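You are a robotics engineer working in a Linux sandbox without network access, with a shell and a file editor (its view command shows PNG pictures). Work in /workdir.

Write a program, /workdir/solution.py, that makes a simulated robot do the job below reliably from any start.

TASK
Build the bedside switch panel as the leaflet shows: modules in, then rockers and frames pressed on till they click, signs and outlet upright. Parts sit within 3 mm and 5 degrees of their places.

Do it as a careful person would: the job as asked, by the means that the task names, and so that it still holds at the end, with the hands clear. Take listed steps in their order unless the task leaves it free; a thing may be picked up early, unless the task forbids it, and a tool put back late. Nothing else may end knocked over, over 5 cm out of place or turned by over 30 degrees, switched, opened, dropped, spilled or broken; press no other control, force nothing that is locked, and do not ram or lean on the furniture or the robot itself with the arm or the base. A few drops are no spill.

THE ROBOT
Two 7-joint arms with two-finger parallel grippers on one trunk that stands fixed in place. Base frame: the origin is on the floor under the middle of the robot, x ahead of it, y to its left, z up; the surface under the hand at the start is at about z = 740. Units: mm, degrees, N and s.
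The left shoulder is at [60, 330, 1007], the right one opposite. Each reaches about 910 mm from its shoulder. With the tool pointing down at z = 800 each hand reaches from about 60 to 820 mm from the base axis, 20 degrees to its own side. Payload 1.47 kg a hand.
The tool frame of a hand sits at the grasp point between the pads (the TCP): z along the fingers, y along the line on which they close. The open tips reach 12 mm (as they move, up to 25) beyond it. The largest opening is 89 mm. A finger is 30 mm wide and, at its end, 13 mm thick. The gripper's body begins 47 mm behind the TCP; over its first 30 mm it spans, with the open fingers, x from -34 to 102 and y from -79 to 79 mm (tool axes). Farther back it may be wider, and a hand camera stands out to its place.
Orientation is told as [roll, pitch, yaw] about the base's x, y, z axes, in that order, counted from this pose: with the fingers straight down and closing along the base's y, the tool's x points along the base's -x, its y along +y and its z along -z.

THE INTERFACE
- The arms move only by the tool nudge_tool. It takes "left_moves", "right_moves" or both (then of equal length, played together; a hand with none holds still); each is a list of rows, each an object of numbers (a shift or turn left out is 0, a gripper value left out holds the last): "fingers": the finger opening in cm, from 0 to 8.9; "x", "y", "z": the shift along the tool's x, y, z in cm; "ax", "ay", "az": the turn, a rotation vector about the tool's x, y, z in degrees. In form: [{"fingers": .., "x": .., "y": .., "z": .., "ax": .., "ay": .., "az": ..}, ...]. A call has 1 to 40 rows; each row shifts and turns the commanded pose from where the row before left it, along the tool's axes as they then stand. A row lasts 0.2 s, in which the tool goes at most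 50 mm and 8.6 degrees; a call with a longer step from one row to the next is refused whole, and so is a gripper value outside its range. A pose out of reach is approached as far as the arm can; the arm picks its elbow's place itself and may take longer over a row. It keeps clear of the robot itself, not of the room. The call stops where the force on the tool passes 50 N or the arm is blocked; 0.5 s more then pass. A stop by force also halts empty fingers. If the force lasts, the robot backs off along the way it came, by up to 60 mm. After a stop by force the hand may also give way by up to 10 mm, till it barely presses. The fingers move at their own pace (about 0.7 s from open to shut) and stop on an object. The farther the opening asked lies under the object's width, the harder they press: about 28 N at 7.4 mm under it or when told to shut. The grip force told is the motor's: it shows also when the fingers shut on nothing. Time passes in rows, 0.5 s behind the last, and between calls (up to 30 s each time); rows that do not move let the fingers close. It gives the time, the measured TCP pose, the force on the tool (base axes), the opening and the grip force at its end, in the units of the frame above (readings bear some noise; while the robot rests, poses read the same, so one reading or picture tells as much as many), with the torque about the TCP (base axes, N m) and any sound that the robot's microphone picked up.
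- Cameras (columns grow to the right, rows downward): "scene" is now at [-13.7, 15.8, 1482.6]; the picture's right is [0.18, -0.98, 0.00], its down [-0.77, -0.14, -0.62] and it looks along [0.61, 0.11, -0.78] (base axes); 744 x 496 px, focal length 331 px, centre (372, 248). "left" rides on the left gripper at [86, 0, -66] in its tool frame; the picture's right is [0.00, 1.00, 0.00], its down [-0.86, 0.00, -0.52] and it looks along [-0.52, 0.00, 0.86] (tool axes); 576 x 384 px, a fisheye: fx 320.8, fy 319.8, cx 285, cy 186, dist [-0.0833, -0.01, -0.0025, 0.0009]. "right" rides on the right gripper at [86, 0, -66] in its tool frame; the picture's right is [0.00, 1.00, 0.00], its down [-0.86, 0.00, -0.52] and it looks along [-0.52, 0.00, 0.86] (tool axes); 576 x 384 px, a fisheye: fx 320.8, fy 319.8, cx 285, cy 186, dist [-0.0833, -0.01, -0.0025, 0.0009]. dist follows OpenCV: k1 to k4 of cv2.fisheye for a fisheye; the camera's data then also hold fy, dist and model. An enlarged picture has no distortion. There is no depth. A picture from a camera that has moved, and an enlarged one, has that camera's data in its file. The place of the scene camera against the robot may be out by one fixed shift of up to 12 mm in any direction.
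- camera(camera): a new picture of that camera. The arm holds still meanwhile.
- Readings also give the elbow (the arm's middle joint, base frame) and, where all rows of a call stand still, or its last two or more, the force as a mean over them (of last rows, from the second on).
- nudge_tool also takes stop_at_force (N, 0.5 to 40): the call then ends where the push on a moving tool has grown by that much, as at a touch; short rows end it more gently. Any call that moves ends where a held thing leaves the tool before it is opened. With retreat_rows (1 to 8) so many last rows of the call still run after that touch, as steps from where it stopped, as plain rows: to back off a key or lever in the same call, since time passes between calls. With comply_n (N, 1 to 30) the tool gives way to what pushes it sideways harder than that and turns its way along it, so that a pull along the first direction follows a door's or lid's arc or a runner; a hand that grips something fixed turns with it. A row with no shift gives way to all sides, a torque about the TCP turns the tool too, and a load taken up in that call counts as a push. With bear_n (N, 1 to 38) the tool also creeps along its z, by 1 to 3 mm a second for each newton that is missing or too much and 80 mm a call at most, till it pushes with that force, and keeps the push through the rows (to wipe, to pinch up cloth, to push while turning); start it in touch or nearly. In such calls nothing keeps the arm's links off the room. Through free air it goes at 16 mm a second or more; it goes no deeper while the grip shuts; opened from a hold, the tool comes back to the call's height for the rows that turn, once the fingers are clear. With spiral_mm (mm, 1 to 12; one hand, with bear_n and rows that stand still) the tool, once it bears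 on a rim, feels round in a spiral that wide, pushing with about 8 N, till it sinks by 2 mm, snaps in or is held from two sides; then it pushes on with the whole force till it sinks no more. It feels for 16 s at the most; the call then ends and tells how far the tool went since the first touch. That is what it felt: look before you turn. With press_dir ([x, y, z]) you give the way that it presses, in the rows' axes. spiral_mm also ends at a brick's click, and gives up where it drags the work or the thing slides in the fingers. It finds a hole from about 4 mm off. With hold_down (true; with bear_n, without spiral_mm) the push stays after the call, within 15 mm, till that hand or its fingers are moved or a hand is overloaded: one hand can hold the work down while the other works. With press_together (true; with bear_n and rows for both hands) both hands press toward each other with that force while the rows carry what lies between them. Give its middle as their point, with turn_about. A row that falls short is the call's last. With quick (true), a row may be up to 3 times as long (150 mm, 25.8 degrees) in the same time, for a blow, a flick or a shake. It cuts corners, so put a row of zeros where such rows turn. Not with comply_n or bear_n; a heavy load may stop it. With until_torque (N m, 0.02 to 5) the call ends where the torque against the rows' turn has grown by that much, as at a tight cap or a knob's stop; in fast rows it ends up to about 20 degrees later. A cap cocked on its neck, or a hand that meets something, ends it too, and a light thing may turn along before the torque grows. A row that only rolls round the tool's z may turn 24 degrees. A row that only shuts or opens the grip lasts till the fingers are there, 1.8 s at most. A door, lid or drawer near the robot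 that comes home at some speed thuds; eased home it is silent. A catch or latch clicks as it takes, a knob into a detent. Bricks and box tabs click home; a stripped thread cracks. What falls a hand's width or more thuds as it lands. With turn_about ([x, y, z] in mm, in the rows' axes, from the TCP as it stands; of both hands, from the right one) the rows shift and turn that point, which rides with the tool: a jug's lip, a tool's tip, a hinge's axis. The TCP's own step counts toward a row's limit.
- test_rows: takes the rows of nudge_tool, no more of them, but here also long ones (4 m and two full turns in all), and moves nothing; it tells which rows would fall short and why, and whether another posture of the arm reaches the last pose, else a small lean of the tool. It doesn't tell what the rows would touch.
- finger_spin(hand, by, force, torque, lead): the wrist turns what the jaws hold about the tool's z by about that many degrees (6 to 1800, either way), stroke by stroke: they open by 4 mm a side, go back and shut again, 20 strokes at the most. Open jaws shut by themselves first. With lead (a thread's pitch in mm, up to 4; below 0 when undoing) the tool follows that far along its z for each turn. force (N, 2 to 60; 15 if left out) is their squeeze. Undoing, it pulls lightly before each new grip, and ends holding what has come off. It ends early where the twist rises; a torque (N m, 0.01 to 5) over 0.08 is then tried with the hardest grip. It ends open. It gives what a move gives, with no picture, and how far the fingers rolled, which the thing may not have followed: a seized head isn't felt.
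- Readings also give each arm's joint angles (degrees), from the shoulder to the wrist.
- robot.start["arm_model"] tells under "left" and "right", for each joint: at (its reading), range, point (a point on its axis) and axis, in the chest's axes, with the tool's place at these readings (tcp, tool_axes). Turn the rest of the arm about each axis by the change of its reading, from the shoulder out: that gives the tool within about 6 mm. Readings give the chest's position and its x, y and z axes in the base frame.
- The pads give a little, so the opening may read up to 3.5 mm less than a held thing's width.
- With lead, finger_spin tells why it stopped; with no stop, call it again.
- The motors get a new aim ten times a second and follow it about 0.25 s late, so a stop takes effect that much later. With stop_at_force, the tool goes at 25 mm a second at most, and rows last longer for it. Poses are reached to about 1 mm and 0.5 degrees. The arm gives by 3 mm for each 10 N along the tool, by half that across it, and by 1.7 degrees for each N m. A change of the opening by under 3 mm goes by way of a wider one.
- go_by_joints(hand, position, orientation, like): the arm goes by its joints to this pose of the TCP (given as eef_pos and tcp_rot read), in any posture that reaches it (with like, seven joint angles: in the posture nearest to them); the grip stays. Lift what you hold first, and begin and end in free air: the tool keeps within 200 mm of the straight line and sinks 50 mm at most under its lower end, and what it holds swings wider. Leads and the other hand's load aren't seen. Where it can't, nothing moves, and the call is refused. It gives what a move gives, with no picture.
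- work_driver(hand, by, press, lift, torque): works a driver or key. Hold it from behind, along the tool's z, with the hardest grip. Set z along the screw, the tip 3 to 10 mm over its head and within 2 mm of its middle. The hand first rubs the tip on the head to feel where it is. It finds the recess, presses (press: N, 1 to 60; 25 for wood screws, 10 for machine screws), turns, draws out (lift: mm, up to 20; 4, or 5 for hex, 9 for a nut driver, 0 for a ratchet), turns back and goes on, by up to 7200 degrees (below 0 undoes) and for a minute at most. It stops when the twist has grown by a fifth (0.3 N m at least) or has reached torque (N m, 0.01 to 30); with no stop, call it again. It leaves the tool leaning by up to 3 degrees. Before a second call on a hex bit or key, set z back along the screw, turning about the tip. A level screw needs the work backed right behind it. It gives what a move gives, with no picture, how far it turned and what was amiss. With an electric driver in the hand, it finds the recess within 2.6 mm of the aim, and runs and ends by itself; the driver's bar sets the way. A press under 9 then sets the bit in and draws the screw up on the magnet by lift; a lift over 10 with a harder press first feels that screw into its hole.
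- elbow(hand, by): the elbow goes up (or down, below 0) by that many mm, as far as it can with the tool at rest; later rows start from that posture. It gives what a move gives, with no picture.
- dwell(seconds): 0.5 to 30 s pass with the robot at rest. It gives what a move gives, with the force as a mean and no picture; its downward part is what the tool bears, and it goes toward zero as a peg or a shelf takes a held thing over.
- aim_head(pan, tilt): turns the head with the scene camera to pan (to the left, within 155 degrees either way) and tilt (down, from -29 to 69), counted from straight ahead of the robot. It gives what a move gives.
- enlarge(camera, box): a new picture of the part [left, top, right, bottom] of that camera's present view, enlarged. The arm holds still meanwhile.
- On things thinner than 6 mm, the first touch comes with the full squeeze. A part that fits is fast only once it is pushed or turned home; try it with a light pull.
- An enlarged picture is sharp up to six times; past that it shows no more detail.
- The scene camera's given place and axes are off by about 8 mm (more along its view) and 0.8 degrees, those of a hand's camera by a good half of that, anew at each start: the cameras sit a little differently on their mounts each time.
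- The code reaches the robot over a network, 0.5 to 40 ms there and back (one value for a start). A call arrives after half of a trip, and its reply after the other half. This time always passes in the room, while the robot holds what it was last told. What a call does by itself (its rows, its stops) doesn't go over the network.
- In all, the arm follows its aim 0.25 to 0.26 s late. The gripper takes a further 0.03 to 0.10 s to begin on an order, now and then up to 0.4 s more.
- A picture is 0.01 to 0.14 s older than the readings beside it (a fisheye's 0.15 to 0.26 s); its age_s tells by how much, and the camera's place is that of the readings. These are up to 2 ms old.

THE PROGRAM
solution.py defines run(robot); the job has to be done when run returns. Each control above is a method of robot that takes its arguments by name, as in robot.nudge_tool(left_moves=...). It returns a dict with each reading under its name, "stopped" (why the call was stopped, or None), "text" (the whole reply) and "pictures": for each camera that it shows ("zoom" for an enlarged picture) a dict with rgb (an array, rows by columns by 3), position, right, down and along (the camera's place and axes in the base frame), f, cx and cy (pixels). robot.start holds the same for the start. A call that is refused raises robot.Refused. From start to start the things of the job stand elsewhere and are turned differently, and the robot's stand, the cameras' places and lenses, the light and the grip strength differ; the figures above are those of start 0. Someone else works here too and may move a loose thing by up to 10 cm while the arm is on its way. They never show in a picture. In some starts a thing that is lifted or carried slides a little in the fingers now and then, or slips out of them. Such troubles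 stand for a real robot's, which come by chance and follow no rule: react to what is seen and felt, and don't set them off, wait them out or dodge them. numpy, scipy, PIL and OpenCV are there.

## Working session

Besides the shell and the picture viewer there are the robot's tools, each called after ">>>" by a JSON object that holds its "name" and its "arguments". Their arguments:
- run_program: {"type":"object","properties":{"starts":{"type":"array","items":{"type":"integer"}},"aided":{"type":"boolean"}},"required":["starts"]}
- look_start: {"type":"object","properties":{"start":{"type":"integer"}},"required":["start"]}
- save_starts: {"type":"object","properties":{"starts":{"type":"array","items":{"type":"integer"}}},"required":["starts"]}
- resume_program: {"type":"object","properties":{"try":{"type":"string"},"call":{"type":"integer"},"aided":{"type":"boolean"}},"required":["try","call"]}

Start 0 reads:
time_s: 0.0
left_eef_pos: [493.0, 363.5, 1052.0]
left_tcp_rot: [0.0, 0.0, 0.0]
left_contact_force: [0.4, 0.5, -0.5]
left_torque: [0.02, 0.03, -0.01]
left_opening: 88.7
left_finger_force: 0.2
left_joint angles: [-84.7, -28.1, 65.2, 111.2, 25.6, 82.2, 154.0]
left_elbow: [97.5, 204.0, 1275.0]
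right_eef_pos: [452.3, -98.6, 1039.1]
right_tcp_rot: [0.0, 0.0, 0.0]
right_contact_force: [-0.4, 0.1, 0.6]
right_torque: [0.01, 0.01, -0.04]
right_opening: 88.6
right_finger_force: 0.0
right_joint angles: [26.2, -4.6, 4.2, 110.2, 0.3, 74.4, -149.7]
right_elbow: [83.1, -313.9, 1303.8]
chest position: [-0.1, -0.1, 1006.9]
chest axes: [[1.0, -0.0002, 0.0], [0.0002, 1.0, 0.0], [0.0, 0.0, 1.0]]
head pan, tilt: [10.1, 51.4]
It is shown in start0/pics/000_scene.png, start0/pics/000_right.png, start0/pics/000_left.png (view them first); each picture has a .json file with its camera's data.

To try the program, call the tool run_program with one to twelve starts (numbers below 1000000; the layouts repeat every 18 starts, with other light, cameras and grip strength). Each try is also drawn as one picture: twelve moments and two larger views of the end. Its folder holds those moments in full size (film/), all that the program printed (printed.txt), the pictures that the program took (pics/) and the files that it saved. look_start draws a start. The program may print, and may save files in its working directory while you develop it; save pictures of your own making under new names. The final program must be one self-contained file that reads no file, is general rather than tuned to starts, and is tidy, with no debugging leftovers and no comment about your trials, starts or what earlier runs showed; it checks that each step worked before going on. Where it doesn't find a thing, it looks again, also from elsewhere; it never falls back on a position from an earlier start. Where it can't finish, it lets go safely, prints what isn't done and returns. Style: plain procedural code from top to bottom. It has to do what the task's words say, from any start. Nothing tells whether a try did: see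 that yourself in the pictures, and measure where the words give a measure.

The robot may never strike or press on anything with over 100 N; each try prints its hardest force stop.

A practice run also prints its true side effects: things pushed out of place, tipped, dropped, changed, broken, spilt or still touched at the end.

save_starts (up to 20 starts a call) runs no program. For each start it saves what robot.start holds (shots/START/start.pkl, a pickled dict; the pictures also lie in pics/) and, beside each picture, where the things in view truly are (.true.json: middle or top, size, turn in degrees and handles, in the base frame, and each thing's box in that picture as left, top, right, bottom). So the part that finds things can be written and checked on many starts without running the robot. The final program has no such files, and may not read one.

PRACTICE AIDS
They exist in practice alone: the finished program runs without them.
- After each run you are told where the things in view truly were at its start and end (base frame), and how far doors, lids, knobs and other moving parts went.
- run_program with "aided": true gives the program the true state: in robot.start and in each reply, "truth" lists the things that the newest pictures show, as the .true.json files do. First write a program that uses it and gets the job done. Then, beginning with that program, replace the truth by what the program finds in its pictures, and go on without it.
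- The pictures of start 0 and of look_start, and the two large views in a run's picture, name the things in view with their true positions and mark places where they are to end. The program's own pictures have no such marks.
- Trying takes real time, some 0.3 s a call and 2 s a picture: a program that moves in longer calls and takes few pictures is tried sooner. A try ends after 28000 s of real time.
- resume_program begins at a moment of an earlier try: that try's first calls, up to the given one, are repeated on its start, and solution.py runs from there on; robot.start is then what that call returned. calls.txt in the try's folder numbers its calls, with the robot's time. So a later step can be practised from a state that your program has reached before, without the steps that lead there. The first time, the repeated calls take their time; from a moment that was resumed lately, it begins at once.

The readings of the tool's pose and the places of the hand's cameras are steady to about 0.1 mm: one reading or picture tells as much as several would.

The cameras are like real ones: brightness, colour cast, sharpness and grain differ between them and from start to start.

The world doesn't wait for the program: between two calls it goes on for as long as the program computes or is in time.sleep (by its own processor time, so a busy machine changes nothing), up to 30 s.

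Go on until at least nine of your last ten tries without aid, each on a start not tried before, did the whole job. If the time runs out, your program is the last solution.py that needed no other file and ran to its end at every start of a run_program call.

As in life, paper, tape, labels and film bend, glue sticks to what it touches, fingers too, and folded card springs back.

```bash
cd /workdir; ls -laR . | head -50; cat start0/pics/*.json; nproc; free -g; python3 -c "import cv2, scipy, numpy; print(cv2.__version__, scipy.__version__, numpy.__version__)"; pip list 2>/dev/null
```

```text
.:
total 16
drwxr-xr-x  4 agent agent 4096 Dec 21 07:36 .
drwxr-xr-x 22 root  root  4096 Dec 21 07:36 ..
drwxr-xr-x  2 agent agent 4096 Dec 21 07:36 pics
drwxr-xr-x  3 agent agent 4096 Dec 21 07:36 start0

./pics:
total 8
drwxr-xr-x 2 agent agent 4096 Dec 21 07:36 .
drwxr-xr-x 4 agent agent 4096 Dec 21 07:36 ..

./start0:
total 12
drwxr-xr-x 3 agent agent 4096 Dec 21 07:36 .
drwxr-xr-x 4 agent agent 4096 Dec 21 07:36 ..
drwxr-xr-x 2 agent agent 4096 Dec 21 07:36 pics

./start0/pics:
total 1116
drwxr-xr-x 2 agent agent   4096 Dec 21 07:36 .
drwxr-xr-x 3 agent agent   4096 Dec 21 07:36 ..
-rw-r--r-- 1 agent agent    271 Jan  1  1970 000_left.json
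-rw-r--r-- 1 agent agent 316414 Jan  1  1970 000_left.png
-rw-r--r-- 1 agent agent    271 Jan  1  1970 000_right.json
-rw-r--r-- 1 agent agent 319990 Jan  1  1970 000_right.png
-rw-r--r-- 1 agent agent    194 Jan  1  1970 000_scene.json
-rw-r--r-- 1 agent agent 478193 Jan  1  1970 000_scene.png
{"position": [406.6, 363.3, 1118.4], "right": [0.0012, 1.0, -0.0011], "down": [0.8553, -0.0005, 0.5181], "along": [0.5181, -0.0016, -0.8553], "f": 320.8, "cx": 285.0, "cy": 186.0, "fy": 319.8, "dist": [-0.0833, -0.01, -0.0025, 0.0009], "model": "fisheye", "age_s": 0.183}{"position": [366.2, -98.9, 1104.2], "right": [0.0012, 1.0, -0.0007], "down": [0.8552, -0.0006, 0.5184], "along": [0.5184, -0.0012, -0.8552], "f": 320.8, "cx": 285.0, "cy": 186.0, "fy": 319.8, "dist": [-0.0833, -0.01, -0.0025, 0.0009], "model": "fisheye", "age_s": 0.258}{"position": [-13.7, 15.8, 1482.6], "right": [0.1759, -0.9844, 0.0], "down": [-0.7698, -0.1375, -0.6232], "along": [0.6135, 0.1096, -0.782], "f": 330.9, "cx": 372.0, "cy": 248.0, "age_s": 0.039}2
               total        used        free      shared  buff/cache   available
Mem:               3           0           3           0           0           3
Swap:              0           0           0
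4.12.0 1.16.1 2.3.5
```

View /workdir/start0/pics/000_scene.png

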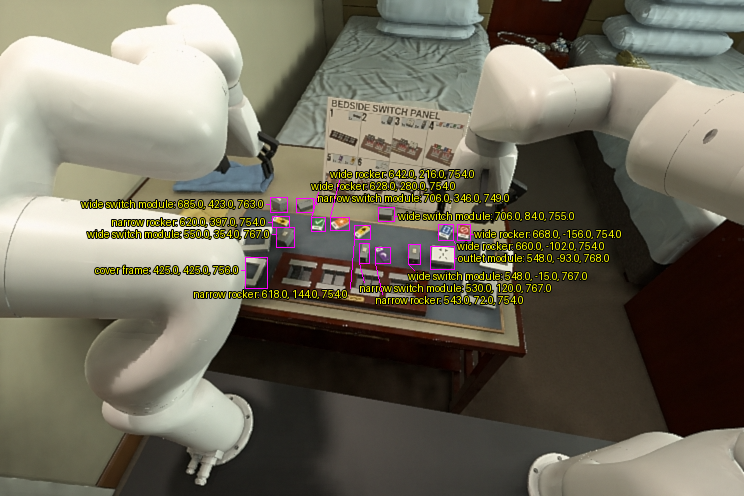

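View /workdir/start0/pics/000_right.png

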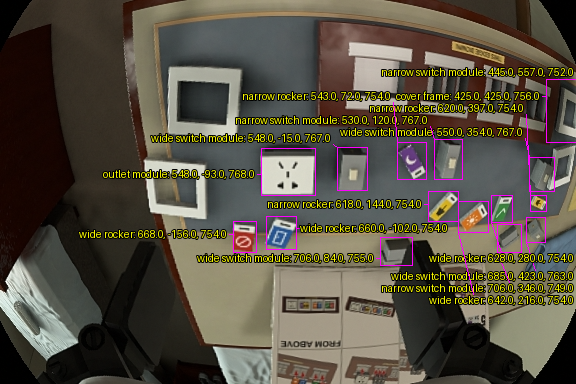

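View /workdir/start0/pics/000_left.png

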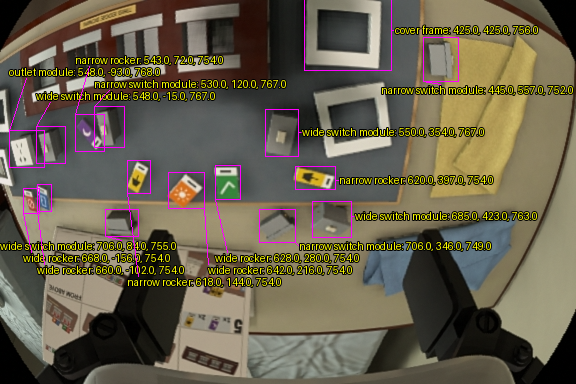

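>>> {"name": "save_starts", "arguments": {"starts": [0,1,2,3,4,5,6,7,8,9,10,11,12,13,14,15,16,17]}}

```text
shots/0: start.pkl, pics/000_scene.true.json, pics/000_right.true.json, pics/000_left.true.json
shots/1: start.pkl, pics/000_scene.true.json, pics/000_right.true.json, pics/000_left.true.json
shots/2: start.pkl, pics/000_scene.true.json, pics/000_right.true.json, pics/000_left.true.json
shots/3: start.pkl, pics/000_scene.true.json, pics/000_right.true.json, pics/000_left.true.json
shots/4: start.pkl, pics/000_scene.true.json, pics/000_right.true.json, pics/000_left.true.json
shots/5: start.pkl, pics/000_scene.true.json, pics/000_right.true.json, pics/000_left.true.json
shots/6: start.pkl, pics/000_scene.true.json, pics/000_right.true.json, pics/000_left.true.json
shots/7: start.pkl, pics/000_scene.true.json, pics/000_right.true.json, pics/000_left.true.json
shots/8: start.pkl, pics/000_scene.true.json, pics/000_right.true.json, pics/000_left.true.json
shots/9: start.pkl, pics/000_scene.true.json, pics/000_right.true.json, pics/000_left.true.json
shots/10: start.pkl, pics/000_scene.true.json, pics/000_right.true.json, pics/000_left.true.json
shots/11: start.pkl, pics/000_scene.true.json, pics/000_right.true.json, pics/000_left.true.json
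shots/12: start.pkl, pics/000_scene.true.json, pics/000_right.true.json, pics/000_left.true.json
shots/13: start.pkl, pics/000_scene.true.json, pics/000_right.true.json, pics/000_left.true.json
shots/14: start.pkl, pics/000_scene.true.json, pics/000_right.true.json, pics/000_left.true.json
shots/15: start.pkl, pics/000_scene.true.json, pics/000_right.true.json, pics/000_left.true.json
shots/16: start.pkl, pics/000_scene.true.json, pics/000_right.true.json, pics/000_left.true.json
shots/17: start.pkl, pics/000_scene.true.json, pics/000_right.true.json, pics/000_left.true.json
```

>>> {"name": "look_start", "arguments": {"start": 1}}

```text
time_s: 0.0
left_eef_pos: [416.0, 336.1, 1042.6]
left_tcp_rot: [0.0, 0.0, 0.0]
left_contact_force: [0.1, -0.1, -0.2]
left_torque: [-0.01, 0.0, -0.02]
left_opening: 88.7
left_finger_force: 0.0
left_joint angles: [-27.2, -26.1, 21.3, 127.6, 9.4, 77.0, 170.0]
left_elbow: [-5.3, 270.4, 1294.7]
right_eef_pos: [376.1, -108.9, 1089.2]
right_tcp_rot: [0.0, 0.0, 0.0]
right_contact_force: [0.2, -0.5, -0.8]
right_torque: [-0.04, -0.01, 0.01]
right_opening: 88.8
right_finger_force: 0.1
right_joint angles: [49.3, -18.2, -11.8, 114.9, -3.7, 83.0, -141.5]
right_elbow: [41.2, -369.4, 1299.9]
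chest position: [0.0, 0.1, 1007.2]
chest axes: [[1.0, 0.0, 0.0], [0.0, 1.0, 0.0], [0.0, 0.0, 1.0]]
head pan, tilt: [9.4, 51.3]
pictures: runs/002_start1/pics/000_scene.png, runs/002_start1/pics/000_right.png, runs/002_start1/pics/000_left.png
```

```bash
cd /workdir; ls -R shots/0 runs; cat shots/0/pics/000_scene.true.json; echo; python3 -c "
import pickle
d=pickle.load(open('shots/0/start.pkl','rb'))
for k,v in d.items():
    if k=='pictures':
        for c,p in v.items(): print(c,{a:(b if a!='rgb' else b.shape) for a,b in p.items()})
    else: print(k,repr(v))
"
```

```text
runs:
002_start1

runs/002_start1:
pics

runs/002_start1/pics:
000_left.json
000_left.png
000_right.json
000_right.png
000_scene.json
000_scene.png

shots/0:
pics
start.pkl

shots/0/pics:
000_left.json
000_left.png
000_left.true.json
000_right.json
000_right.png
000_right.true.json
000_scene.json
000_scene.png
000_scene.true.json
{"time_s": 0.0, "things": [{"name": "wide switch module", "centre": [550.0, 354.0, 767.0], "size": [30.0, 49.0, 34.0], "yaw": 79.0, "tilt": 0, "foot_top_z": [750.0, 784.0], "box": [276, 227, 294, 247]}, {"name": "wide switch module", "centre": [548.0, -15.0, 767.0], "size": [30.0, 49.0, 34.0], "yaw": -90.0, "tilt": 0, "foot_top_z": [750.0, 784.0], "box": [408, 244, 420, 264]}, {"name": "wide switch module", "centre": [685.0, 423.0, 763.0], "size": [30.0, 49.0, 34.0], "yaw": 149.0, "tilt": 19, "foot_top_z": [738.0, 787.0], "box": [270, 197, 287, 212]}, {"name": "wide switch module", "centre": [706.0, 84.0, 755.0], "size": [30.0, 49.0, 34.0], "yaw": -178.0, "tilt": 87, "foot_top_z": [739.0, 770.0], "box": [378, 207, 394, 221]}, {"name": "narrow switch module", "centre": [706.0, 346.0, 749.0], "size": [19.0, 49.0, 34.0], "yaw": 37.0, "tilt": 87, "foot_top_z": [739.0, 760.0],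 "box": [296, 198, 313, 212]}, {"name": "narrow switch module", "centre": [530.0, 120.0, 767.0], "size": [19.0, 49.0, 34.0], "yaw": -90.0, "tilt": 0, "foot_top_z": [750.0, 784.0], "box": [359, 243, 369, 263]}, {"name": "narrow switch module", "centre": [445.0, 557.0, 752.0], "size": [19.0, 49.0, 34.0], "yaw": 100.0, "tilt": 75, "foot_top_z": [739.0, 766.0]}, {"name": "outlet module", "centre": [548.0, -93.0, 768.0], "size": [60.0, 50.0, 36.0], "yaw": -90.0, "tilt": 0, "foot_top_z": [750.0, 786.0], "box": [430, 246, 454, 269]}, {"name": "wide rocker", "centre": [668.0, -156.0, 754.0], "size": [30.0, 50.0, 8.0], "yaw": -98.0, "tilt": 0, "foot_top_z": [750.0, 758.0], "box": [457, 224, 470, 240]}, {"name": "wide rocker", "centre": [628.0, 280.0, 754.0], "size": [30.0, 50.0, 8.0], "yaw": -90.0, "tilt": 0, "foot_top_z": [750.0, 758.0], "box": [311, 217, 325, 231]}, {"name": "wide rocker", "centre": [660.0, -102.0, 754.0], "size": [30.0, 50.0, 8.0], "yaw": -109.0, "tilt": 0, "foot_top_z": [750.0, 758.0], "box": [438, 224, 453, 240]}, {"name": "wide rocker", "centre": [642.0, 216.0, 754.0], "size": [30.0, 50.0, 8.0], "yaw": -135.0, "tilt": 0, "foot_top_z": [750.0, 758.0], "box": [330, 217, 349, 230]}, {"name": "narrow rocker", "centre": [620.0, 397.0, 754.0], "size": [20.0, 50.0, 8.0], "yaw": 164.0, "tilt": 0, "foot_top_z": [750.0, 758.0], "box": [272, 216, 289, 227]}, {"name": "narrow rocker", "centre": [618.0, 144.0, 754.0], "size": [20.0, 50.0, 8.0], "yaw": -124.0, "tilt": 0, "foot_top_z": [750.0, 758.0], "box": [354, 225, 370, 239]}, {"name": "narrow rocker", "centre": [543.0, 72.0, 754.0], "size": [20.0, 50.0, 8.0], "yaw": 127.0, "tilt": 0, "foot_top_z": [750.0, 758.0], "box": [375, 247, 390, 263]}, {"name": "cover frame", "centre": [425.0, 425.0, 756.0], "size": [86.0, 86.0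, 12.0], "yaw": -90.0, "tilt": 0, "foot_top_z": [750.0, 762.0], "box": [245, 257, 267, 288]}]}
stopped None
text 'time_s: 0.0\nleft_eef_pos: [493.0, 363.5, 1052.0]\nleft_tcp_rot: [0.0, 0.0, 0.0]\nleft_contact_force: [0.4, 0.5, -0.5]\nleft_torque: [0.02, 0.03, -0.01]\nleft_opening: 88.7\nleft_finger_force: 0.2\nleft_joint angles: [-84.7, -28.1, 65.2, 111.2, 25.6, 82.2, 154.0]\nleft_elbow: [97.5, 204.0, 1275.0]\nright_eef_pos: [452.3, -98.6, 1039.1]\nright_tcp_rot: [0.0, 0.0, 0.0]\nright_contact_force: [-0.4, 0.1, 0.6]\nright_torque: [0.01, 0.01, -0.04]\nright_opening: 88.6\nright_finger_force: 0.0\nright_joint angles: [26.2, -4.6, 4.2, 110.2, 0.3, 74.4, -149.7]\nright_elbow: [83.1, -313.9, 1303.8]\nchest position: [-0.1, -0.1, 1006.9]\nchest axes: [[1.0, -0.0002, 0.0], [0.0002, 1.0, 0.0], [0.0, 0.0, 1.0]]\nhead pan, tilt: [10.1, 51.4]'
time_s 0.0
left_eef_pos [493.0, 363.5, 1052.0]
left_tcp_rot [0.0, 0.0, 0.0]
left_contact_force [0.4, 0.5, -0.5]
left_torque [0.02, 0.03, -0.01]
left_opening 88.7
left_finger_force 0.2
left_joint angles [-84.7, -28.1, 65.2, 111.2, 25.6, 82.2, 154.0]
left_elbow [97.5, 204.0, 1275.0]
right_eef_pos [452.3, -98.6, 1039.1]
right_tcp_rot [0.0, 0.0, 0.0]
right_contact_force [-0.4, 0.1, 0.6]
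right_torque [0.01, 0.01, -0.04]
right_opening 88.6
right_finger_force 0.0
right_joint angles [26.2, -4.6, 4.2, 110.2, 0.3, 74.4, -149.7]
right_elbow [83.1, -313.9, 1303.8]
chest position [-0.1, -0.1, 1006.9]
chest axes [[1.0, -0.0002, 0.0], [0.0002, 1.0, 0.0], [0.0, 0.0, 1.0]]
head pan, tilt [10.1, 51.4]
scene {'position': array([ -13.7,   15.8, 1482.6]), 'right': array([ 0.1759, -0.9844,  0.    ]), 'down': array([-0.7698, -0.1375, -0.6232]), 'along': array([ 0.6135,  0.1096, -0.782 ]), 'f': 330.9, 'cx': 372.0, 'cy': 248.0, 'age_s': 0.039, 'rgb': (496, 744, 3)}
right {'position': array([ 366.2,  -98.9, 1104.2]), 'right': array([ 1.2e-03,  1.0e+00, -7.0e-04]), 'down': array([ 8.552e-01, -6.000e-04,  5.184e-01]), 'along': array([ 0.5184, -0.0012, -0.8552]), 'f': 320.8, 'cx': 285.0, 'cy': 186.0, 'fy': 319.8, 'dist': array([-0.0833, -0.01  , -0.0025,  0.0009]), 'model': 'fisheye', 'age_s': 0.258, 'rgb': (384, 576, 3)}
left {'position': array([ 406.6,  363.3, 1118.4]), 'right': array([ 0.0012,  1.    , -0.0011]), 'down': array([ 8.553e-01, -5.000e-04,  5.181e-01]), 'along': array([ 0.5181, -0.0016, -0.8553]), 'f': 320.8, 'cx': 285.0, 'cy': 186.0, 'fy': 319.8, 'dist': array([-0.0833, -0.01  , -0.0025,  0.0009]), 'model': 'fisheye', 'age_s': 0.183, 'rgb': (384, 576, 3)}
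arm_model {'left': {'at': [-84.69, -28.12, 65.24, 111.21, 25.6, 82.24, 153.99], 'range': [[-175.0, 175.0], [-116.0, 118.0], [-175.0, 175.0], [-3.0, 181.0], [-175.0, 175.0], [-95.0, 178.0], [-175.0, 175.0]], 'point': [[60.0, 330.0, 0.0], [60.0, 330.0, 0.0], [47.2, 192.5, 258.4], [96.5, 207.4, 268.8], [424.7, 330.2, 291.8], [424.7, 330.2, 291.8], [493.0, 363.5, 194.8]], 'axis': [[0.0, 0.0, -1.0], [-0.9957, 0.0926, 0.0], [0.0436, 0.4692, -0.882], [-0.3428, 0.8363, 0.4279], [-0.8906, -0.4342, 0.1351], [-0.4383, 0.8988, -0.0001], [0.0, 0.0002, 1.0]], 'slides': [False, False, False, False, False, False, False], 'tcp': [493.0, 363.5, 45.0], 'tool_axes': [[-1.0, 0.0002, 0.0], [0.0002, 1.0, -0.0002], [0.0, -0.0002, -1.0]]}, 'right': {'at': [26.17, -4.64, 4.2, 110.19, 0.35, 74.44, -149.72], 'range': [[-175.0, 175.0], [-116.0, 118.0], [-175.0, 175.0], [-3.0, 181.0], [-175.0, 175.0], [-95.0, 178.0], [-175.0, 175.0]], 'point': [[60.0, -330.0, 0.0], [60.0, -330.0, 0.0], [38.7, -340.5, 292.0], [83.9, -314.0, 296.3], [386.6, -136.8, 279.1], [386.6, -136.8, 279.1], [452.2, -98.5, 182.1]], 'axis': [[0.0, 0.0, 1.0], [-0.441, 0.8975, 0.0], [-0.0726, -0.0357, 0.9967], [-0.5054, 0.8629, -0.0059], [0.8321, 0.4855, -0.2682], [-0.504, 0.8637, -0.0001], [0.0001, 0.0, -1.0]], 'slides': [False, False, False, False, False, False, False], 'tcp': [452.2, -98.5, 32.3], 'tool_axes': [[-1.0, 0.0002, -0.0001], [0.0002, 1.0, 0.0], [0.0001, 0.0, -1.0]]}}
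```

View /workdir/runs/002_start1/pics/000_scene.png

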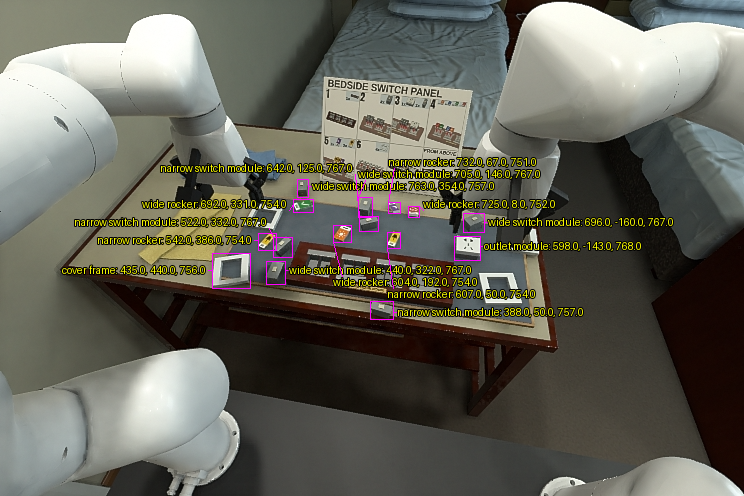

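```bash
cd /workdir; cat > solution.py <<'EOF'
import numpy as np
def run(robot):
    r=robot.enlarge(camera="scene", box=[315,85,485,195])
    print(r["text"])
    r=robot.enlarge(camera="scene", box=[320,95,400,150])
    r=robot.enlarge(camera="scene", box=[390,100,480,160])
    r=robot.enlarge(camera="scene", box=[320,135,400,190])
    r=robot.enlarge(camera="scene", box=[390,140,480,200])
    r=robot.enlarge(camera="scene", box=[260,230,450,320])
    r=robot.enlarge(camera="right", box=[260,250,460,384])
    print({k:v for k,v in r["pictures"]["zoom"].items() if k!="rgb"}, r["pictures"]["zoom"]["rgb"].shape)
    print(r.keys())
    print(r.get("truth"))
EOF
python3 - <<'EOF'
import json,glob
for s in range(18):
    T={}
    for c in ['scene','left','right']:
        for t in json.load(open(f'/workdir/shots/{s}/pics/000_{c}.true.json'))['things']:
            T[(t['name'],tuple(t['centre']))]=t
    print('start',s,len(T))
    for k,t in sorted(T.items()):
        print('   ',t['name'],t.get('centre'),t['size'],t['yaw'],t['tilt'],t['foot_top_z'],[x for x in t if x not in ('name','centre','size','yaw','tilt','foot_top_z','box')]) if s<3 else None
    print('  tilted',[(t['name'][:6],t['tilt']) for t in T.values() if t['tilt']>0])
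EOF
```

```text
start 0 16
    cover frame [425.0, 425.0, 756.0] [86.0, 86.0, 12.0] -90.0 0 [750.0, 762.0] []
    narrow rocker [543.0, 72.0, 754.0] [20.0, 50.0, 8.0] 127.0 0 [750.0, 758.0] []
    narrow rocker [618.0, 144.0, 754.0] [20.0, 50.0, 8.0] -124.0 0 [750.0, 758.0] []
    narrow rocker [620.0, 397.0, 754.0] [20.0, 50.0, 8.0] 164.0 0 [750.0, 758.0] []
    narrow switch module [445.0, 557.0, 752.0] [19.0, 49.0, 34.0] 100.0 75 [739.0, 766.0] []
    narrow switch module [530.0, 120.0, 767.0] [19.0, 49.0, 34.0] -90.0 0 [750.0, 784.0] []
    narrow switch module [706.0, 346.0, 749.0] [19.0, 49.0, 34.0] 37.0 87 [739.0, 760.0] []
    outlet module [548.0, -93.0, 768.0] [60.0, 50.0, 36.0] -90.0 0 [750.0, 786.0] []
    wide rocker [628.0, 280.0, 754.0] [30.0, 50.0, 8.0] -90.0 0 [750.0, 758.0] []
    wide rocker [642.0, 216.0, 754.0] [30.0, 50.0, 8.0] -135.0 0 [750.0, 758.0] []
    wide rocker [660.0, -102.0, 754.0] [30.0, 50.0, 8.0] -109.0 0 [750.0, 758.0] []
    wide rocker [668.0, -156.0, 754.0] [30.0, 50.0, 8.0] -98.0 0 [750.0, 758.0] []
    wide switch module [548.0, -15.0, 767.0] [30.0, 49.0, 34.0] -90.0 0 [750.0, 784.0] []
    wide switch module [550.0, 354.0, 767.0] [30.0, 49.0, 34.0] 79.0 0 [750.0, 784.0] []
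    wide switch module [685.0, 423.0, 763.0] [30.0, 49.0, 34.0] 149.0 19 [738.0, 787.0] []
    wide switch module [706.0, 84.0, 755.0] [30.0, 49.0, 34.0] -178.0 87 [739.0, 770.0] []
  tilted [('wide s', 19), ('wide s', 87), ('narrow', 87), ('narrow', 75)]
start 1 16
    cover frame [435.0, 440.0, 756.0] [86.0, 86.0, 12.0] -160.0 0 [750.0, 762.0] []
    narrow rocker [542.0, 386.0, 754.0] [20.0, 50.0, 8.0] -108.0 0 [750.0, 758.0] []
    narrow rocker [607.0, 50.0, 754.0] [20.0, 50.0, 8.0] -103.0 0 [750.0, 758.0] []
    narrow rocker [732.0, 67.0, 751.0] [20.0, 50.0, 8.0] 115.0 15 [740.0, 762.0] []
    narrow switch module [388.0, 50.0, 757.0] [19.0, 49.0, 34.0] -8.0 0 [740.0, 774.0] []
    narrow switch module [522.0, 332.0, 767.0] [19.0, 49.0, 34.0] -116.0 0 [750.0, 784.0] []
    narrow switch module [642.0, 125.0, 767.0] [19.0, 49.0, 34.0] 28.0 0 [750.0, 784.0] []
    outlet module [598.0, -143.0, 768.0] [60.0, 50.0, 36.0] -90.0 0 [750.0, 786.0] []
    wide rocker [604.0, 192.0, 754.0] [30.0, 50.0, 8.0] 75.0 0 [750.0, 758.0] []
    wide rocker [692.0, 331.0, 754.0] [30.0, 50.0, 8.0] -145.0 0 [750.0, 758.0] []
    wide rocker [725.0, 8.0, 752.0] [30.0, 50.0, 8.0] -90.0 20 [740.0, 765.0] []
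    wide rocker [805.0, -189.0, 744.0] [30.0, 50.0, 8.0] 154.0 0 [740.0, 748.0] []
    wide switch module [440.0, 322.0, 767.0] [30.0, 49.0, 34.0] -92.0 0 [750.0, 784.0] []
    wide switch module [696.0, -160.0, 767.0] [30.0, 49.0, 34.0] -144.0 0 [750.0, 784.0] []
    wide switch module [705.0, 146.0, 767.0] [30.0, 49.0, 34.0] 85.0 0 [750.0, 784.0] []
    wide switch module [763.0, 354.0, 757.0] [30.0, 49.0, 34.0] -74.0 0 [740.0, 774.0] []
  tilted [('wide r', 20), ('narrow', 15)]
start 2 16
    cover frame [284.0, 222.0, 756.0] [86.0, 86.0, 12.0] 179.0 0 [750.0, 762.0] []
    narrow rocker [447.0, -284.0, 754.0] [20.0, 50.0, 8.0] 41.0 0 [750.0, 758.0] []
    narrow rocker [514.0, -355.0, 754.0] [20.0, 50.0, 8.0] 43.0 0 [750.0, 758.0] []
    narrow rocker [561.0, 297.0, 754.0] [20.0, 50.0, 8.0] -16.0 0 [750.0, 758.0] []
    narrow switch module [344.0, 357.0, 753.0] [19.0, 49.0, 34.0] -76.0 74 [738.0, 767.0] []
    narrow switch module [418.0, 92.0, 767.0] [19.0, 49.0, 34.0] 178.0 0 [750.0, 784.0] []
    narrow switch module [476.0, -71.0, 767.0] [19.0, 49.0, 34.0] -173.0 0 [750.0, 784.0] []
    outlet module [590.0, -385.0, 764.0] [60.0, 50.0, 36.0] 23.0 11 [739.0, 789.0] []
    wide rocker [434.0, -144.0, 754.0] [30.0, 50.0, 8.0] -80.0 0 [750.0, 758.0] []
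    wide rocker [477.0, 141.0, 754.0] [30.0, 50.0, 8.0] -49.0 0 [750.0, 758.0] []
    wide rocker [495.0, 22.0, 754.0] [30.0, 50.0, 8.0] 151.0 0 [750.0, 758.0] []
    wide rocker [524.0, -161.0, 754.0] [30.0, 50.0, 8.0] 73.0 0 [750.0, 758.0] []
    wide switch module [398.0, 239.0, 767.0] [30.0, 49.0, 34.0] -103.0 0 [750.0, 784.0] []
    wide switch module [430.0, -196.0, 767.0] [30.0, 49.0, 34.0] 77.0 0 [750.0, 784.0] []
    wide switch module [561.0, -54.0, 767.0] [30.0, 49.0, 34.0] 131.0 0 [750.0, 784.0] []
    wide switch module [591.0, 131.0, 757.0] [30.0, 49.0, 34.0] 173.0 0 [740.0, 774.0] []
  tilted [('narrow', 74), ('outlet', 11)]
start 3 16
  tilted []
start 4 16
  tilted [('narrow', 18), ('wide r', 12), ('wide r', 22), ('narrow', 33), ('narrow', 15)]
start 5 16
  tilted [('wide r', 17)]
start 6 16
  tilted [('narrow', 17)]
start 7 16
  tilted [('narrow', 21)]
start 8 16
  tilted [('wide r', 20)]
start 9 16
  tilted [('narrow', 87), ('narrow', 87)]
start 10 16
  tilted [('wide r', 14)]
start 11 16
  tilted [('wide s', 87), ('narrow', 17), ('wide r', 22), ('wide r', 14), ('narrow', 38)]
start 12 16
  tilted [('outlet', 16), ('wide r', 18), ('wide r', 15)]
start 13 16
  tilted [('narrow', 87), ('wide r', 17), ('narrow', 21)]
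start 14 16
  tilted [('wide s', 87), ('narrow', 28), ('narrow', 180)]
start 15 16
  tilted [('wide s', 87), ('narrow', 17)]
start 16 16
  tilted []
start 17 16
  tilted [('wide s', 16), ('narrow', 32)]
```

>>> {"name": "run_program", "arguments": {"starts": [0], "aided": true}}

```text
start 0: the program ran to its end; ended at 0 s after 7 calls; force stops 0; side effects: none; picture: runs/003_start0/film.png
truly, at the start (base frame, mm): wide switch module middle [550.0, 354.0, 767.0], turned 79.0 degrees; wide switch module middle [548.0, -15.0, 767.0], turned -90.0 degrees; wide switch module middle [685.0, 423.0, 763.0], turned 149.0 degrees; wide switch module middle [706.0, 84.0, 755.0], turned -178.0 degrees; narrow switch module middle [706.0, 346.0, 749.0], turned 37.0 degrees; narrow switch module middle [530.0, 120.0, 767.0], turned -90.0 degrees; narrow switch module middle [445.0, 557.0, 752.0], turned 100.0 degrees; outlet module middle [548.0, -93.0, 768.0], turned -90.0 degrees; wide rocker middle [668.0, -156.0, 754.0], turned -98.0 degrees; wide rocker middle [628.0, 280.0, 754.0], turned -90.0 degrees; wide rocker middle [660.0, -102.0, 754.0], turned -109.0 degrees; wide rocker middle [642.0, 216.0, 754.0], turned -135.0 degrees; narrow rocker middle [620.0, 397.0, 754.0], turned 164.0 degrees; narrow rocker middle [618.0, 144.0, 754.0], turned -124.0 degrees; narrow rocker middle [543.0, 72.0, 754.0], turned 127.0 degrees; cover frame middle [425.0, 425.0, 756.0], turned -90.0 degrees
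truly, at the end (base frame, mm): wide switch module middle [550.0, 354.0, 767.0], turned 79.0 degrees; wide switch module middle [548.0, -15.0, 767.0], turned -90.0 degrees; wide switch module middle [685.0, 423.0, 763.0], turned 149.0 degrees; wide switch module middle [706.0, 84.0, 755.0], turned -178.0 degrees; narrow switch module middle [706.0, 346.0, 749.0], turned 37.0 degrees; narrow switch module middle [530.0, 120.0, 767.0], turned -90.0 degrees; narrow switch module middle [445.0, 557.0, 752.0], turned 100.0 degrees; outlet module middle [548.0, -93.0, 768.0], turned -90.0 degrees; wide rocker middle [668.0, -156.0, 754.0], turned -98.0 degrees; wide rocker middle [628.0, 280.0, 754.0], turned -90.0 degrees; wide rocker middle [660.0, -102.0, 754.0], turned -109.0 degrees; wide rocker middle [642.0, 216.0, 754.0], turned -135.0 degrees; narrow rocker middle [620.0, 397.0, 754.0], turned 164.0 degrees; narrow rocker middle [618.0, 144.0, 754.0], turned -124.0 degrees; narrow rocker middle [543.0, 72.0, 754.0], turned 127.0 degrees; cover frame middle [425.0, 425.0, 756.0], turned -90.0 degrees
, -0.8551]), 'f': 632.0, 'cx': 59.7, 'cy': -69.7, 'age_s': 0.238} (576, 576, 3)
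dict_keys(['stopped', 'text', '1.97 times; it has an f, cx and cy of its own', 'truth', 'pictures'])
[{'name': 'wide switch module', 'centre': [550.0, 354.0, 767.0], 'size': [30.0, 49.0, 34.0], 'yaw': 79.0, 'tilt': 0, 'foot_top_z': [750.0, 784.0]}, {'name': 'wide switch module', 'centre': [548.0, -15.0, 767.0], 'size': [30.0, 49.0, 34.0], 'yaw': -90.0, 'tilt': 0, 'foot_top_z': [750.0, 784.0]}, {'name': 'wide switch module', 'centre': [685.0, 423.0, 763.0], 'size': [30.0, 49.0, 34.0], 'yaw': 149.0, 'tilt': 19, 'foot_top_z': [738.0, 787.0]}, {'name': 'wide switch module', 'centre': [706.0, 84.0, 755.0], 'size': [30.0, 49.0, 34.0], 'yaw': -178.0, 'tilt': 87, 'foot_top_z': [739.0, 770.0]}, {'name': 'narrow switch module', 'centre': [706.0, 346.0, 749.0], 'size': [19.0, 49.0, 34.0], 'yaw': 37.0, 'tilt': 87, 'foot_top_z': [739.0, 760.0]}, {'name': 'narrow switch module', 'centre': [530.0, 120.0, 767.0], 'size': [19.0, 49.0, 34.0], 'yaw': -90.0, 'tilt': 0, 'foot_top_z': [750.0, 784.0]}, {'name': 'narrow switch module', 'centre': [445.0, 557.0, 752.0], 'size': [19.0, 49.0, 34.0], 'yaw': 100.0, 'tilt': 75, 'foot_top_z': [739.0, 766.0]}, {'name': 'outlet module', 'centre': [548.0, -93.0, 768.0], 'size': [60.0, 50.0, 36.0], 'yaw': -90.0, 'tilt': 0, 'foot_top_z': [750.0, 786.0]}, {'name': 'wide rocker', 'centre': [668.0, -156.0, 754.0], 'size': [30.0, 50.0, 8.0], 'yaw': -98.0, 'tilt': 0, 'foot_top_z': [750.0, 758.0]}, {'name': 'wide rocker', 'centre': [628.0, 280.0, 754.0], 'size': [30.0, 50.0, 8.0], 'yaw': -90.0, 'tilt': 0, 'foot_top_z': [750.0, 758.0]}, {'name': 'wide rocker', 'centre': [660.0, -102.0, 754.0], 'size': [30.0, 50.0, 8.0], 'yaw': -109.0, 'tilt': 0, 'foot_top_z': [750.0, 758.0]}, {'name': 'wide rocker', 'centre': [642.0, 216.0, 754.0], 'size': [30.0, 50.0, 8.0], 'yaw':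 -135.0, 'tilt': 0, 'foot_top_z': [750.0, 758.0]}, {'name': 'narrow rocker', 'centre': [620.0, 397.0, 754.0], 'size': [20.0, 50.0, 8.0], 'yaw': 164.0, 'tilt': 0, 'foot_top_z': [750.0, 758.0]}, {'name': 'narrow rocker', 'centre': [618.0, 144.0, 754.0], 'size': [20.0, 50.0, 8.0], 'yaw': -124.0, 'tilt': 0, 'foot_top_z': [750.0, 758.0]}, {'name': 'narrow rocker', 'centre': [543.0, 72.0, 754.0], 'size': [20.0, 50.0, 8.0], 'yaw': 127.0, 'tilt': 0, 'foot_top_z': [750.0, 758.0]}, {'name': 'cover frame', 'centre': [425.0, 425.0, 756.0], 'size': [86.0, 86.0, 12.0], 'yaw': -90.0, 'tilt': 0, 'foot_top_z': [750.0, 762.0]}]
```

```bash
cd /workdir; ls -R runs/003_start0; cat runs/003_start0/printed.txt | head -20; cat runs/003_start0/calls.txt; python3 -c "
from PIL import Image
import glob
for f in sorted(glob.glob('runs/003_start0/pics/*.png')): print(f, Image.open(f).size)"
```

```text
runs/003_start0:
calls.txt
film
film.png
pics
printed.txt
solution.py

runs/003_start0/film:
00_0s.png
01_0s.png
02_0s.png
03_0s.png
04_0s.png
05_0s.png
06_0s.png
07_0s.png
08_0s.png
09_0s.png
10_0s.png
11_0s.png

runs/003_start0/pics:
000_left.json
000_left.png
000_right.json
000_right.png
000_scene.json
000_scene.png
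001_zoom.json
001_zoom.png
002_zoom.json
002_zoom.png
003_zoom.json
003_zoom.png
004_zoom.json
004_zoom.png
005_zoom.json
005_zoom.png
006_zoom.json
006_zoom.png
007_zoom.json
007_zoom.png
4.38 times; it has an f, cx and cy of its own
{'position': array([ 366.3,  -99. , 1104.3]), 'right': array([ 1.2e-03,  1.0e+00, -8.0e-04]), 'down': array([ 8.551e-01, -6.000e-04,  5.185e-01]), 'along': array([ 0.5185, -0.0012, -0.8551]), 'f': 632.0, 'cx': 59.7, 'cy': -69.7, 'age_s': 0.238} (576, 576, 3)
dict_keys(['stopped', 'text', '1.97 times; it has an f, cx and cy of its own', 'truth', 'pictures'])
[{'name': 'wide switch module', 'centre': [550.0, 354.0, 767.0], 'size': [30.0, 49.0, 34.0], 'yaw': 79.0, 'tilt': 0, 'foot_top_z': [750.0, 784.0]}, {'name': 'wide switch module', 'centre': [548.0, -15.0, 767.0], 'size': [30.0, 49.0, 34.0], 'yaw': -90.0, 'tilt': 0, 'foot_top_z': [750.0, 784.0]}, {'name': 'wide switch module', 'centre': [685.0, 423.0, 763.0], 'size': [30.0, 49.0, 34.0], 'yaw': 149.0, 'tilt': 19, 'foot_top_z': [738.0, 787.0]}, {'name': 'wide switch module', 'centre': [706.0, 84.0, 755.0], 'size': [30.0, 49.0, 34.0], 'yaw': -178.0, 'tilt': 87, 'foot_top_z': [739.0, 770.0]}, {'name': 'narrow switch module', 'centre': [706.0, 346.0, 749.0], 'size': [19.0, 49.0, 34.0], 'yaw': 37.0, 'tilt': 87, 'foot_top_z': [739.0, 760.0]}, {'name': 'narrow switch module', 'centre': [530.0, 120.0, 767.0], 'size': [19.0, 49.0, 34.0], 'yaw': -90.0, 'tilt': 0, 'foot_top_z': [750.0, 784.0]}, {'name': 'narrow switch module', 'centre': [445.0, 557.0, 752.0], 'size': [19.0, 49.0, 34.0], 'yaw': 100.0, 'tilt': 75, 'foot_top_z': [739.0, 766.0]}, {'name': 'outlet module', 'centre': [548.0, -93.0, 768.0], 'size': [60.0, 50.0, 36.0], 'yaw': -90.0, 'tilt': 0, 'foot_top_z': [750.0, 786.0]}, {'name': 'wide rocker',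 'centre': [668.0, -156.0, 754.0], 'size': [30.0, 50.0, 8.0], 'yaw': -98.0, 'tilt': 0, 'foot_top_z': [750.0, 758.0]}, {'name': 'wide rocker', 'centre': [628.0, 280.0, 754.0], 'size': [30.0, 50.0, 8.0], 'yaw': -90.0, 'tilt': 0, 'foot_top_z': [750.0, 758.0]}, {'name': 'wide rocker', 'centre': [660.0, -102.0, 754.0], 'size': [30.0, 50.0, 8.0], 'yaw': -109.0, 'tilt': 0, 'foot_top_z': [750.0, 758.0]}, {'name': 'wide rocker', 'centre': [642.0, 216.0, 754.0], 'size': [30.0, 50.0, 8.0], 'yaw': -135.0, 'tilt': 0, 'foot_top_z': [750.0, 758.0]}, {'name': 'narrow rocker', 'centre': [620.0, 397.0, 754.0], 'size': [20.0, 50.0, 8.0], 'yaw': 164.0, 'tilt': 0, 'foot_top_z': [750.0, 758.0]}, {'name': 'narrow rocker', 'centre': [618.0, 144.0, 754.0], 'size': [20.0, 50.0, 8.0], 'yaw': -124.0, 'tilt': 0, 'foot_top_z': [750.0, 758.0]}, {'name': 'narrow rocker', 'centre': [543.0, 72.0, 754.0], 'size': [20.0, 50.0, 8.0], 'yaw': 127.0, 'tilt': 0, 'foot_top_z': [750.0, 758.0]}, {'name': 'cover frame', 'centre': [425.0, 425.0, 756.0], 'size': [86.0, 86.0, 12.0], 'yaw': -90.0, 'tilt': 0, 'foot_top_z': [750.0, 762.0]}]
1 0.1 s enlarge
2 0.1 s enlarge
3 0.1 s enlarge
4 0.2 s enlarge
5 0.2 s enlarge
6 0.2 s enlarge
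7 0.3 s enlarge
runs/003_start0/pics/000_left.png (576, 384)
runs/003_start0/pics/000_right.png (576, 384)
runs/003_start0/pics/000_scene.png (744, 496)
runs/003_start0/pics/001_zoom.png (744, 496)
runs/003_start0/pics/002_zoom.png (744, 496)
runs/003_start0/pics/003_zoom.png (744, 496)
runs/003_start0/pics/004_zoom.png (744, 496)
runs/003_start0/pics/005_zoom.png (744, 496)
runs/003_start0/pics/006_zoom.png (744, 496)
runs/003_start0/pics/007_zoom.png (576, 576)
```

View /workdir/runs/003_start0/film.png

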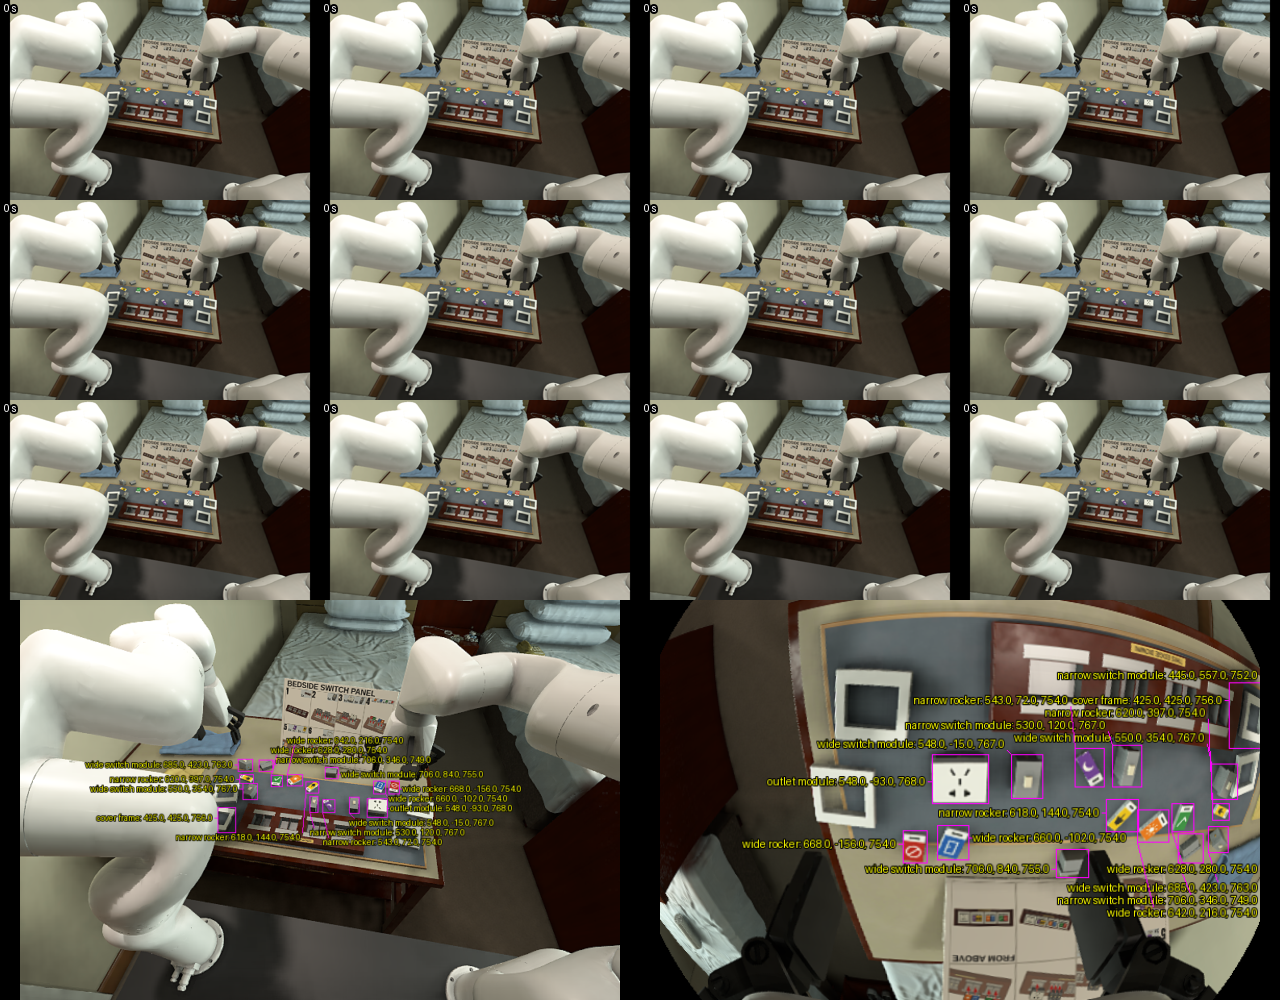

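View /workdir/runs/003_start0/pics/001_zoom.png

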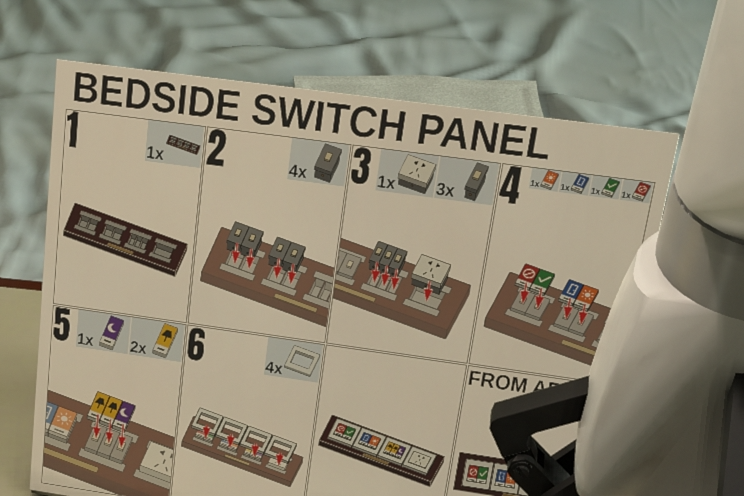

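View /workdir/runs/003_start0/pics/006_zoom.png

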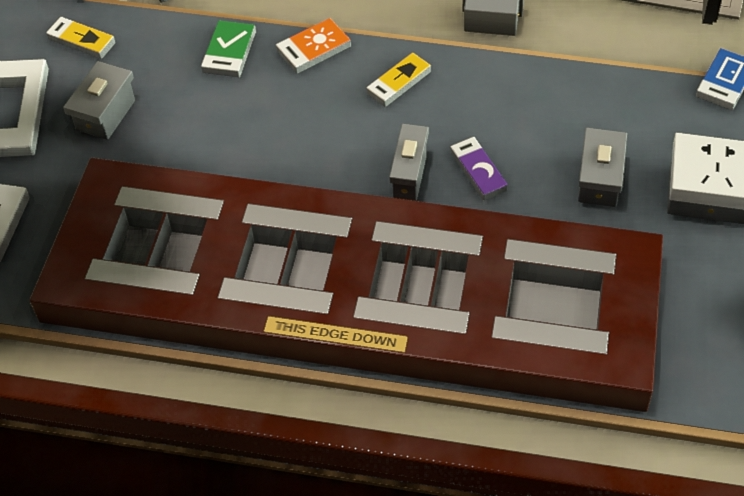

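View /workdir/runs/003_start0/pics/007_zoom.png

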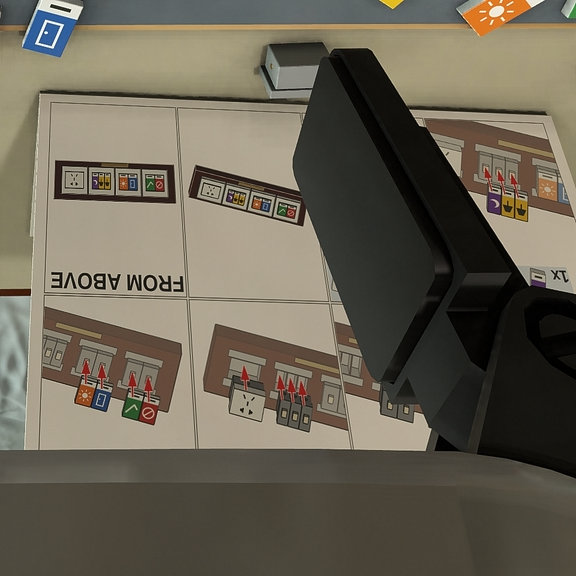

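```bash
cd /workdir; cat runs/003_start0/pics/00[1267]_zoom.json; python3 - <<'EOF'
import pickle
from PIL import Image
W=Image.new('RGB',(3*620,3*400))
for k in range(2):
  for i in range(9):
    s=k*9+i
    d=pickle.load(open(f'shots/{s}/start.pkl','rb'))
    im=Image.fromarray(d['pictures']['scene']['rgb']).crop((62,50,682,450))
    W.paste(im,((i%3)*620,(i//3)*400))
  W.save(f'pics/all{k}.png')
EOF
```

```text
{"position": [-13.7, 15.8, 1482.6], "right": [0.1761, -0.9844, 0.0], "down": [-0.7698, -0.1377, -0.6232], "along": [0.6135, 0.1097, -0.782], "f": 1448.2, "cx": 249.5, "cy": 720.7, "age_s": 0.019}{"position": [-13.7, 15.8, 1482.6], "right": [0.1761, -0.9844, 0.0], "down": [-0.7698, -0.1377, -0.6232], "along": [0.6135, 0.1097, -0.782], "f": 2984.1, "cx": 480.2, "cy": 1379.8, "age_s": 0.049}{"position": [-13.7, 15.8, 1482.6], "right": [0.1761, -0.9844, 0.0], "down": [-0.7698, -0.1377, -0.6232], "along": [0.6135, 0.1098, -0.782], "f": 1295.7, "cx": 438.6, "cy": 142.3, "age_s": 0.045}{"position": [366.3, -99.0, 1104.3], "right": [0.0012, 1.0, -0.0008], "down": [0.8551, -0.0006, 0.5185], "along": [0.5185, -0.0012, -0.8551], "f": 632.0, "cx": 59.7, "cy": -69.7, "age_s": 0.238}
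```

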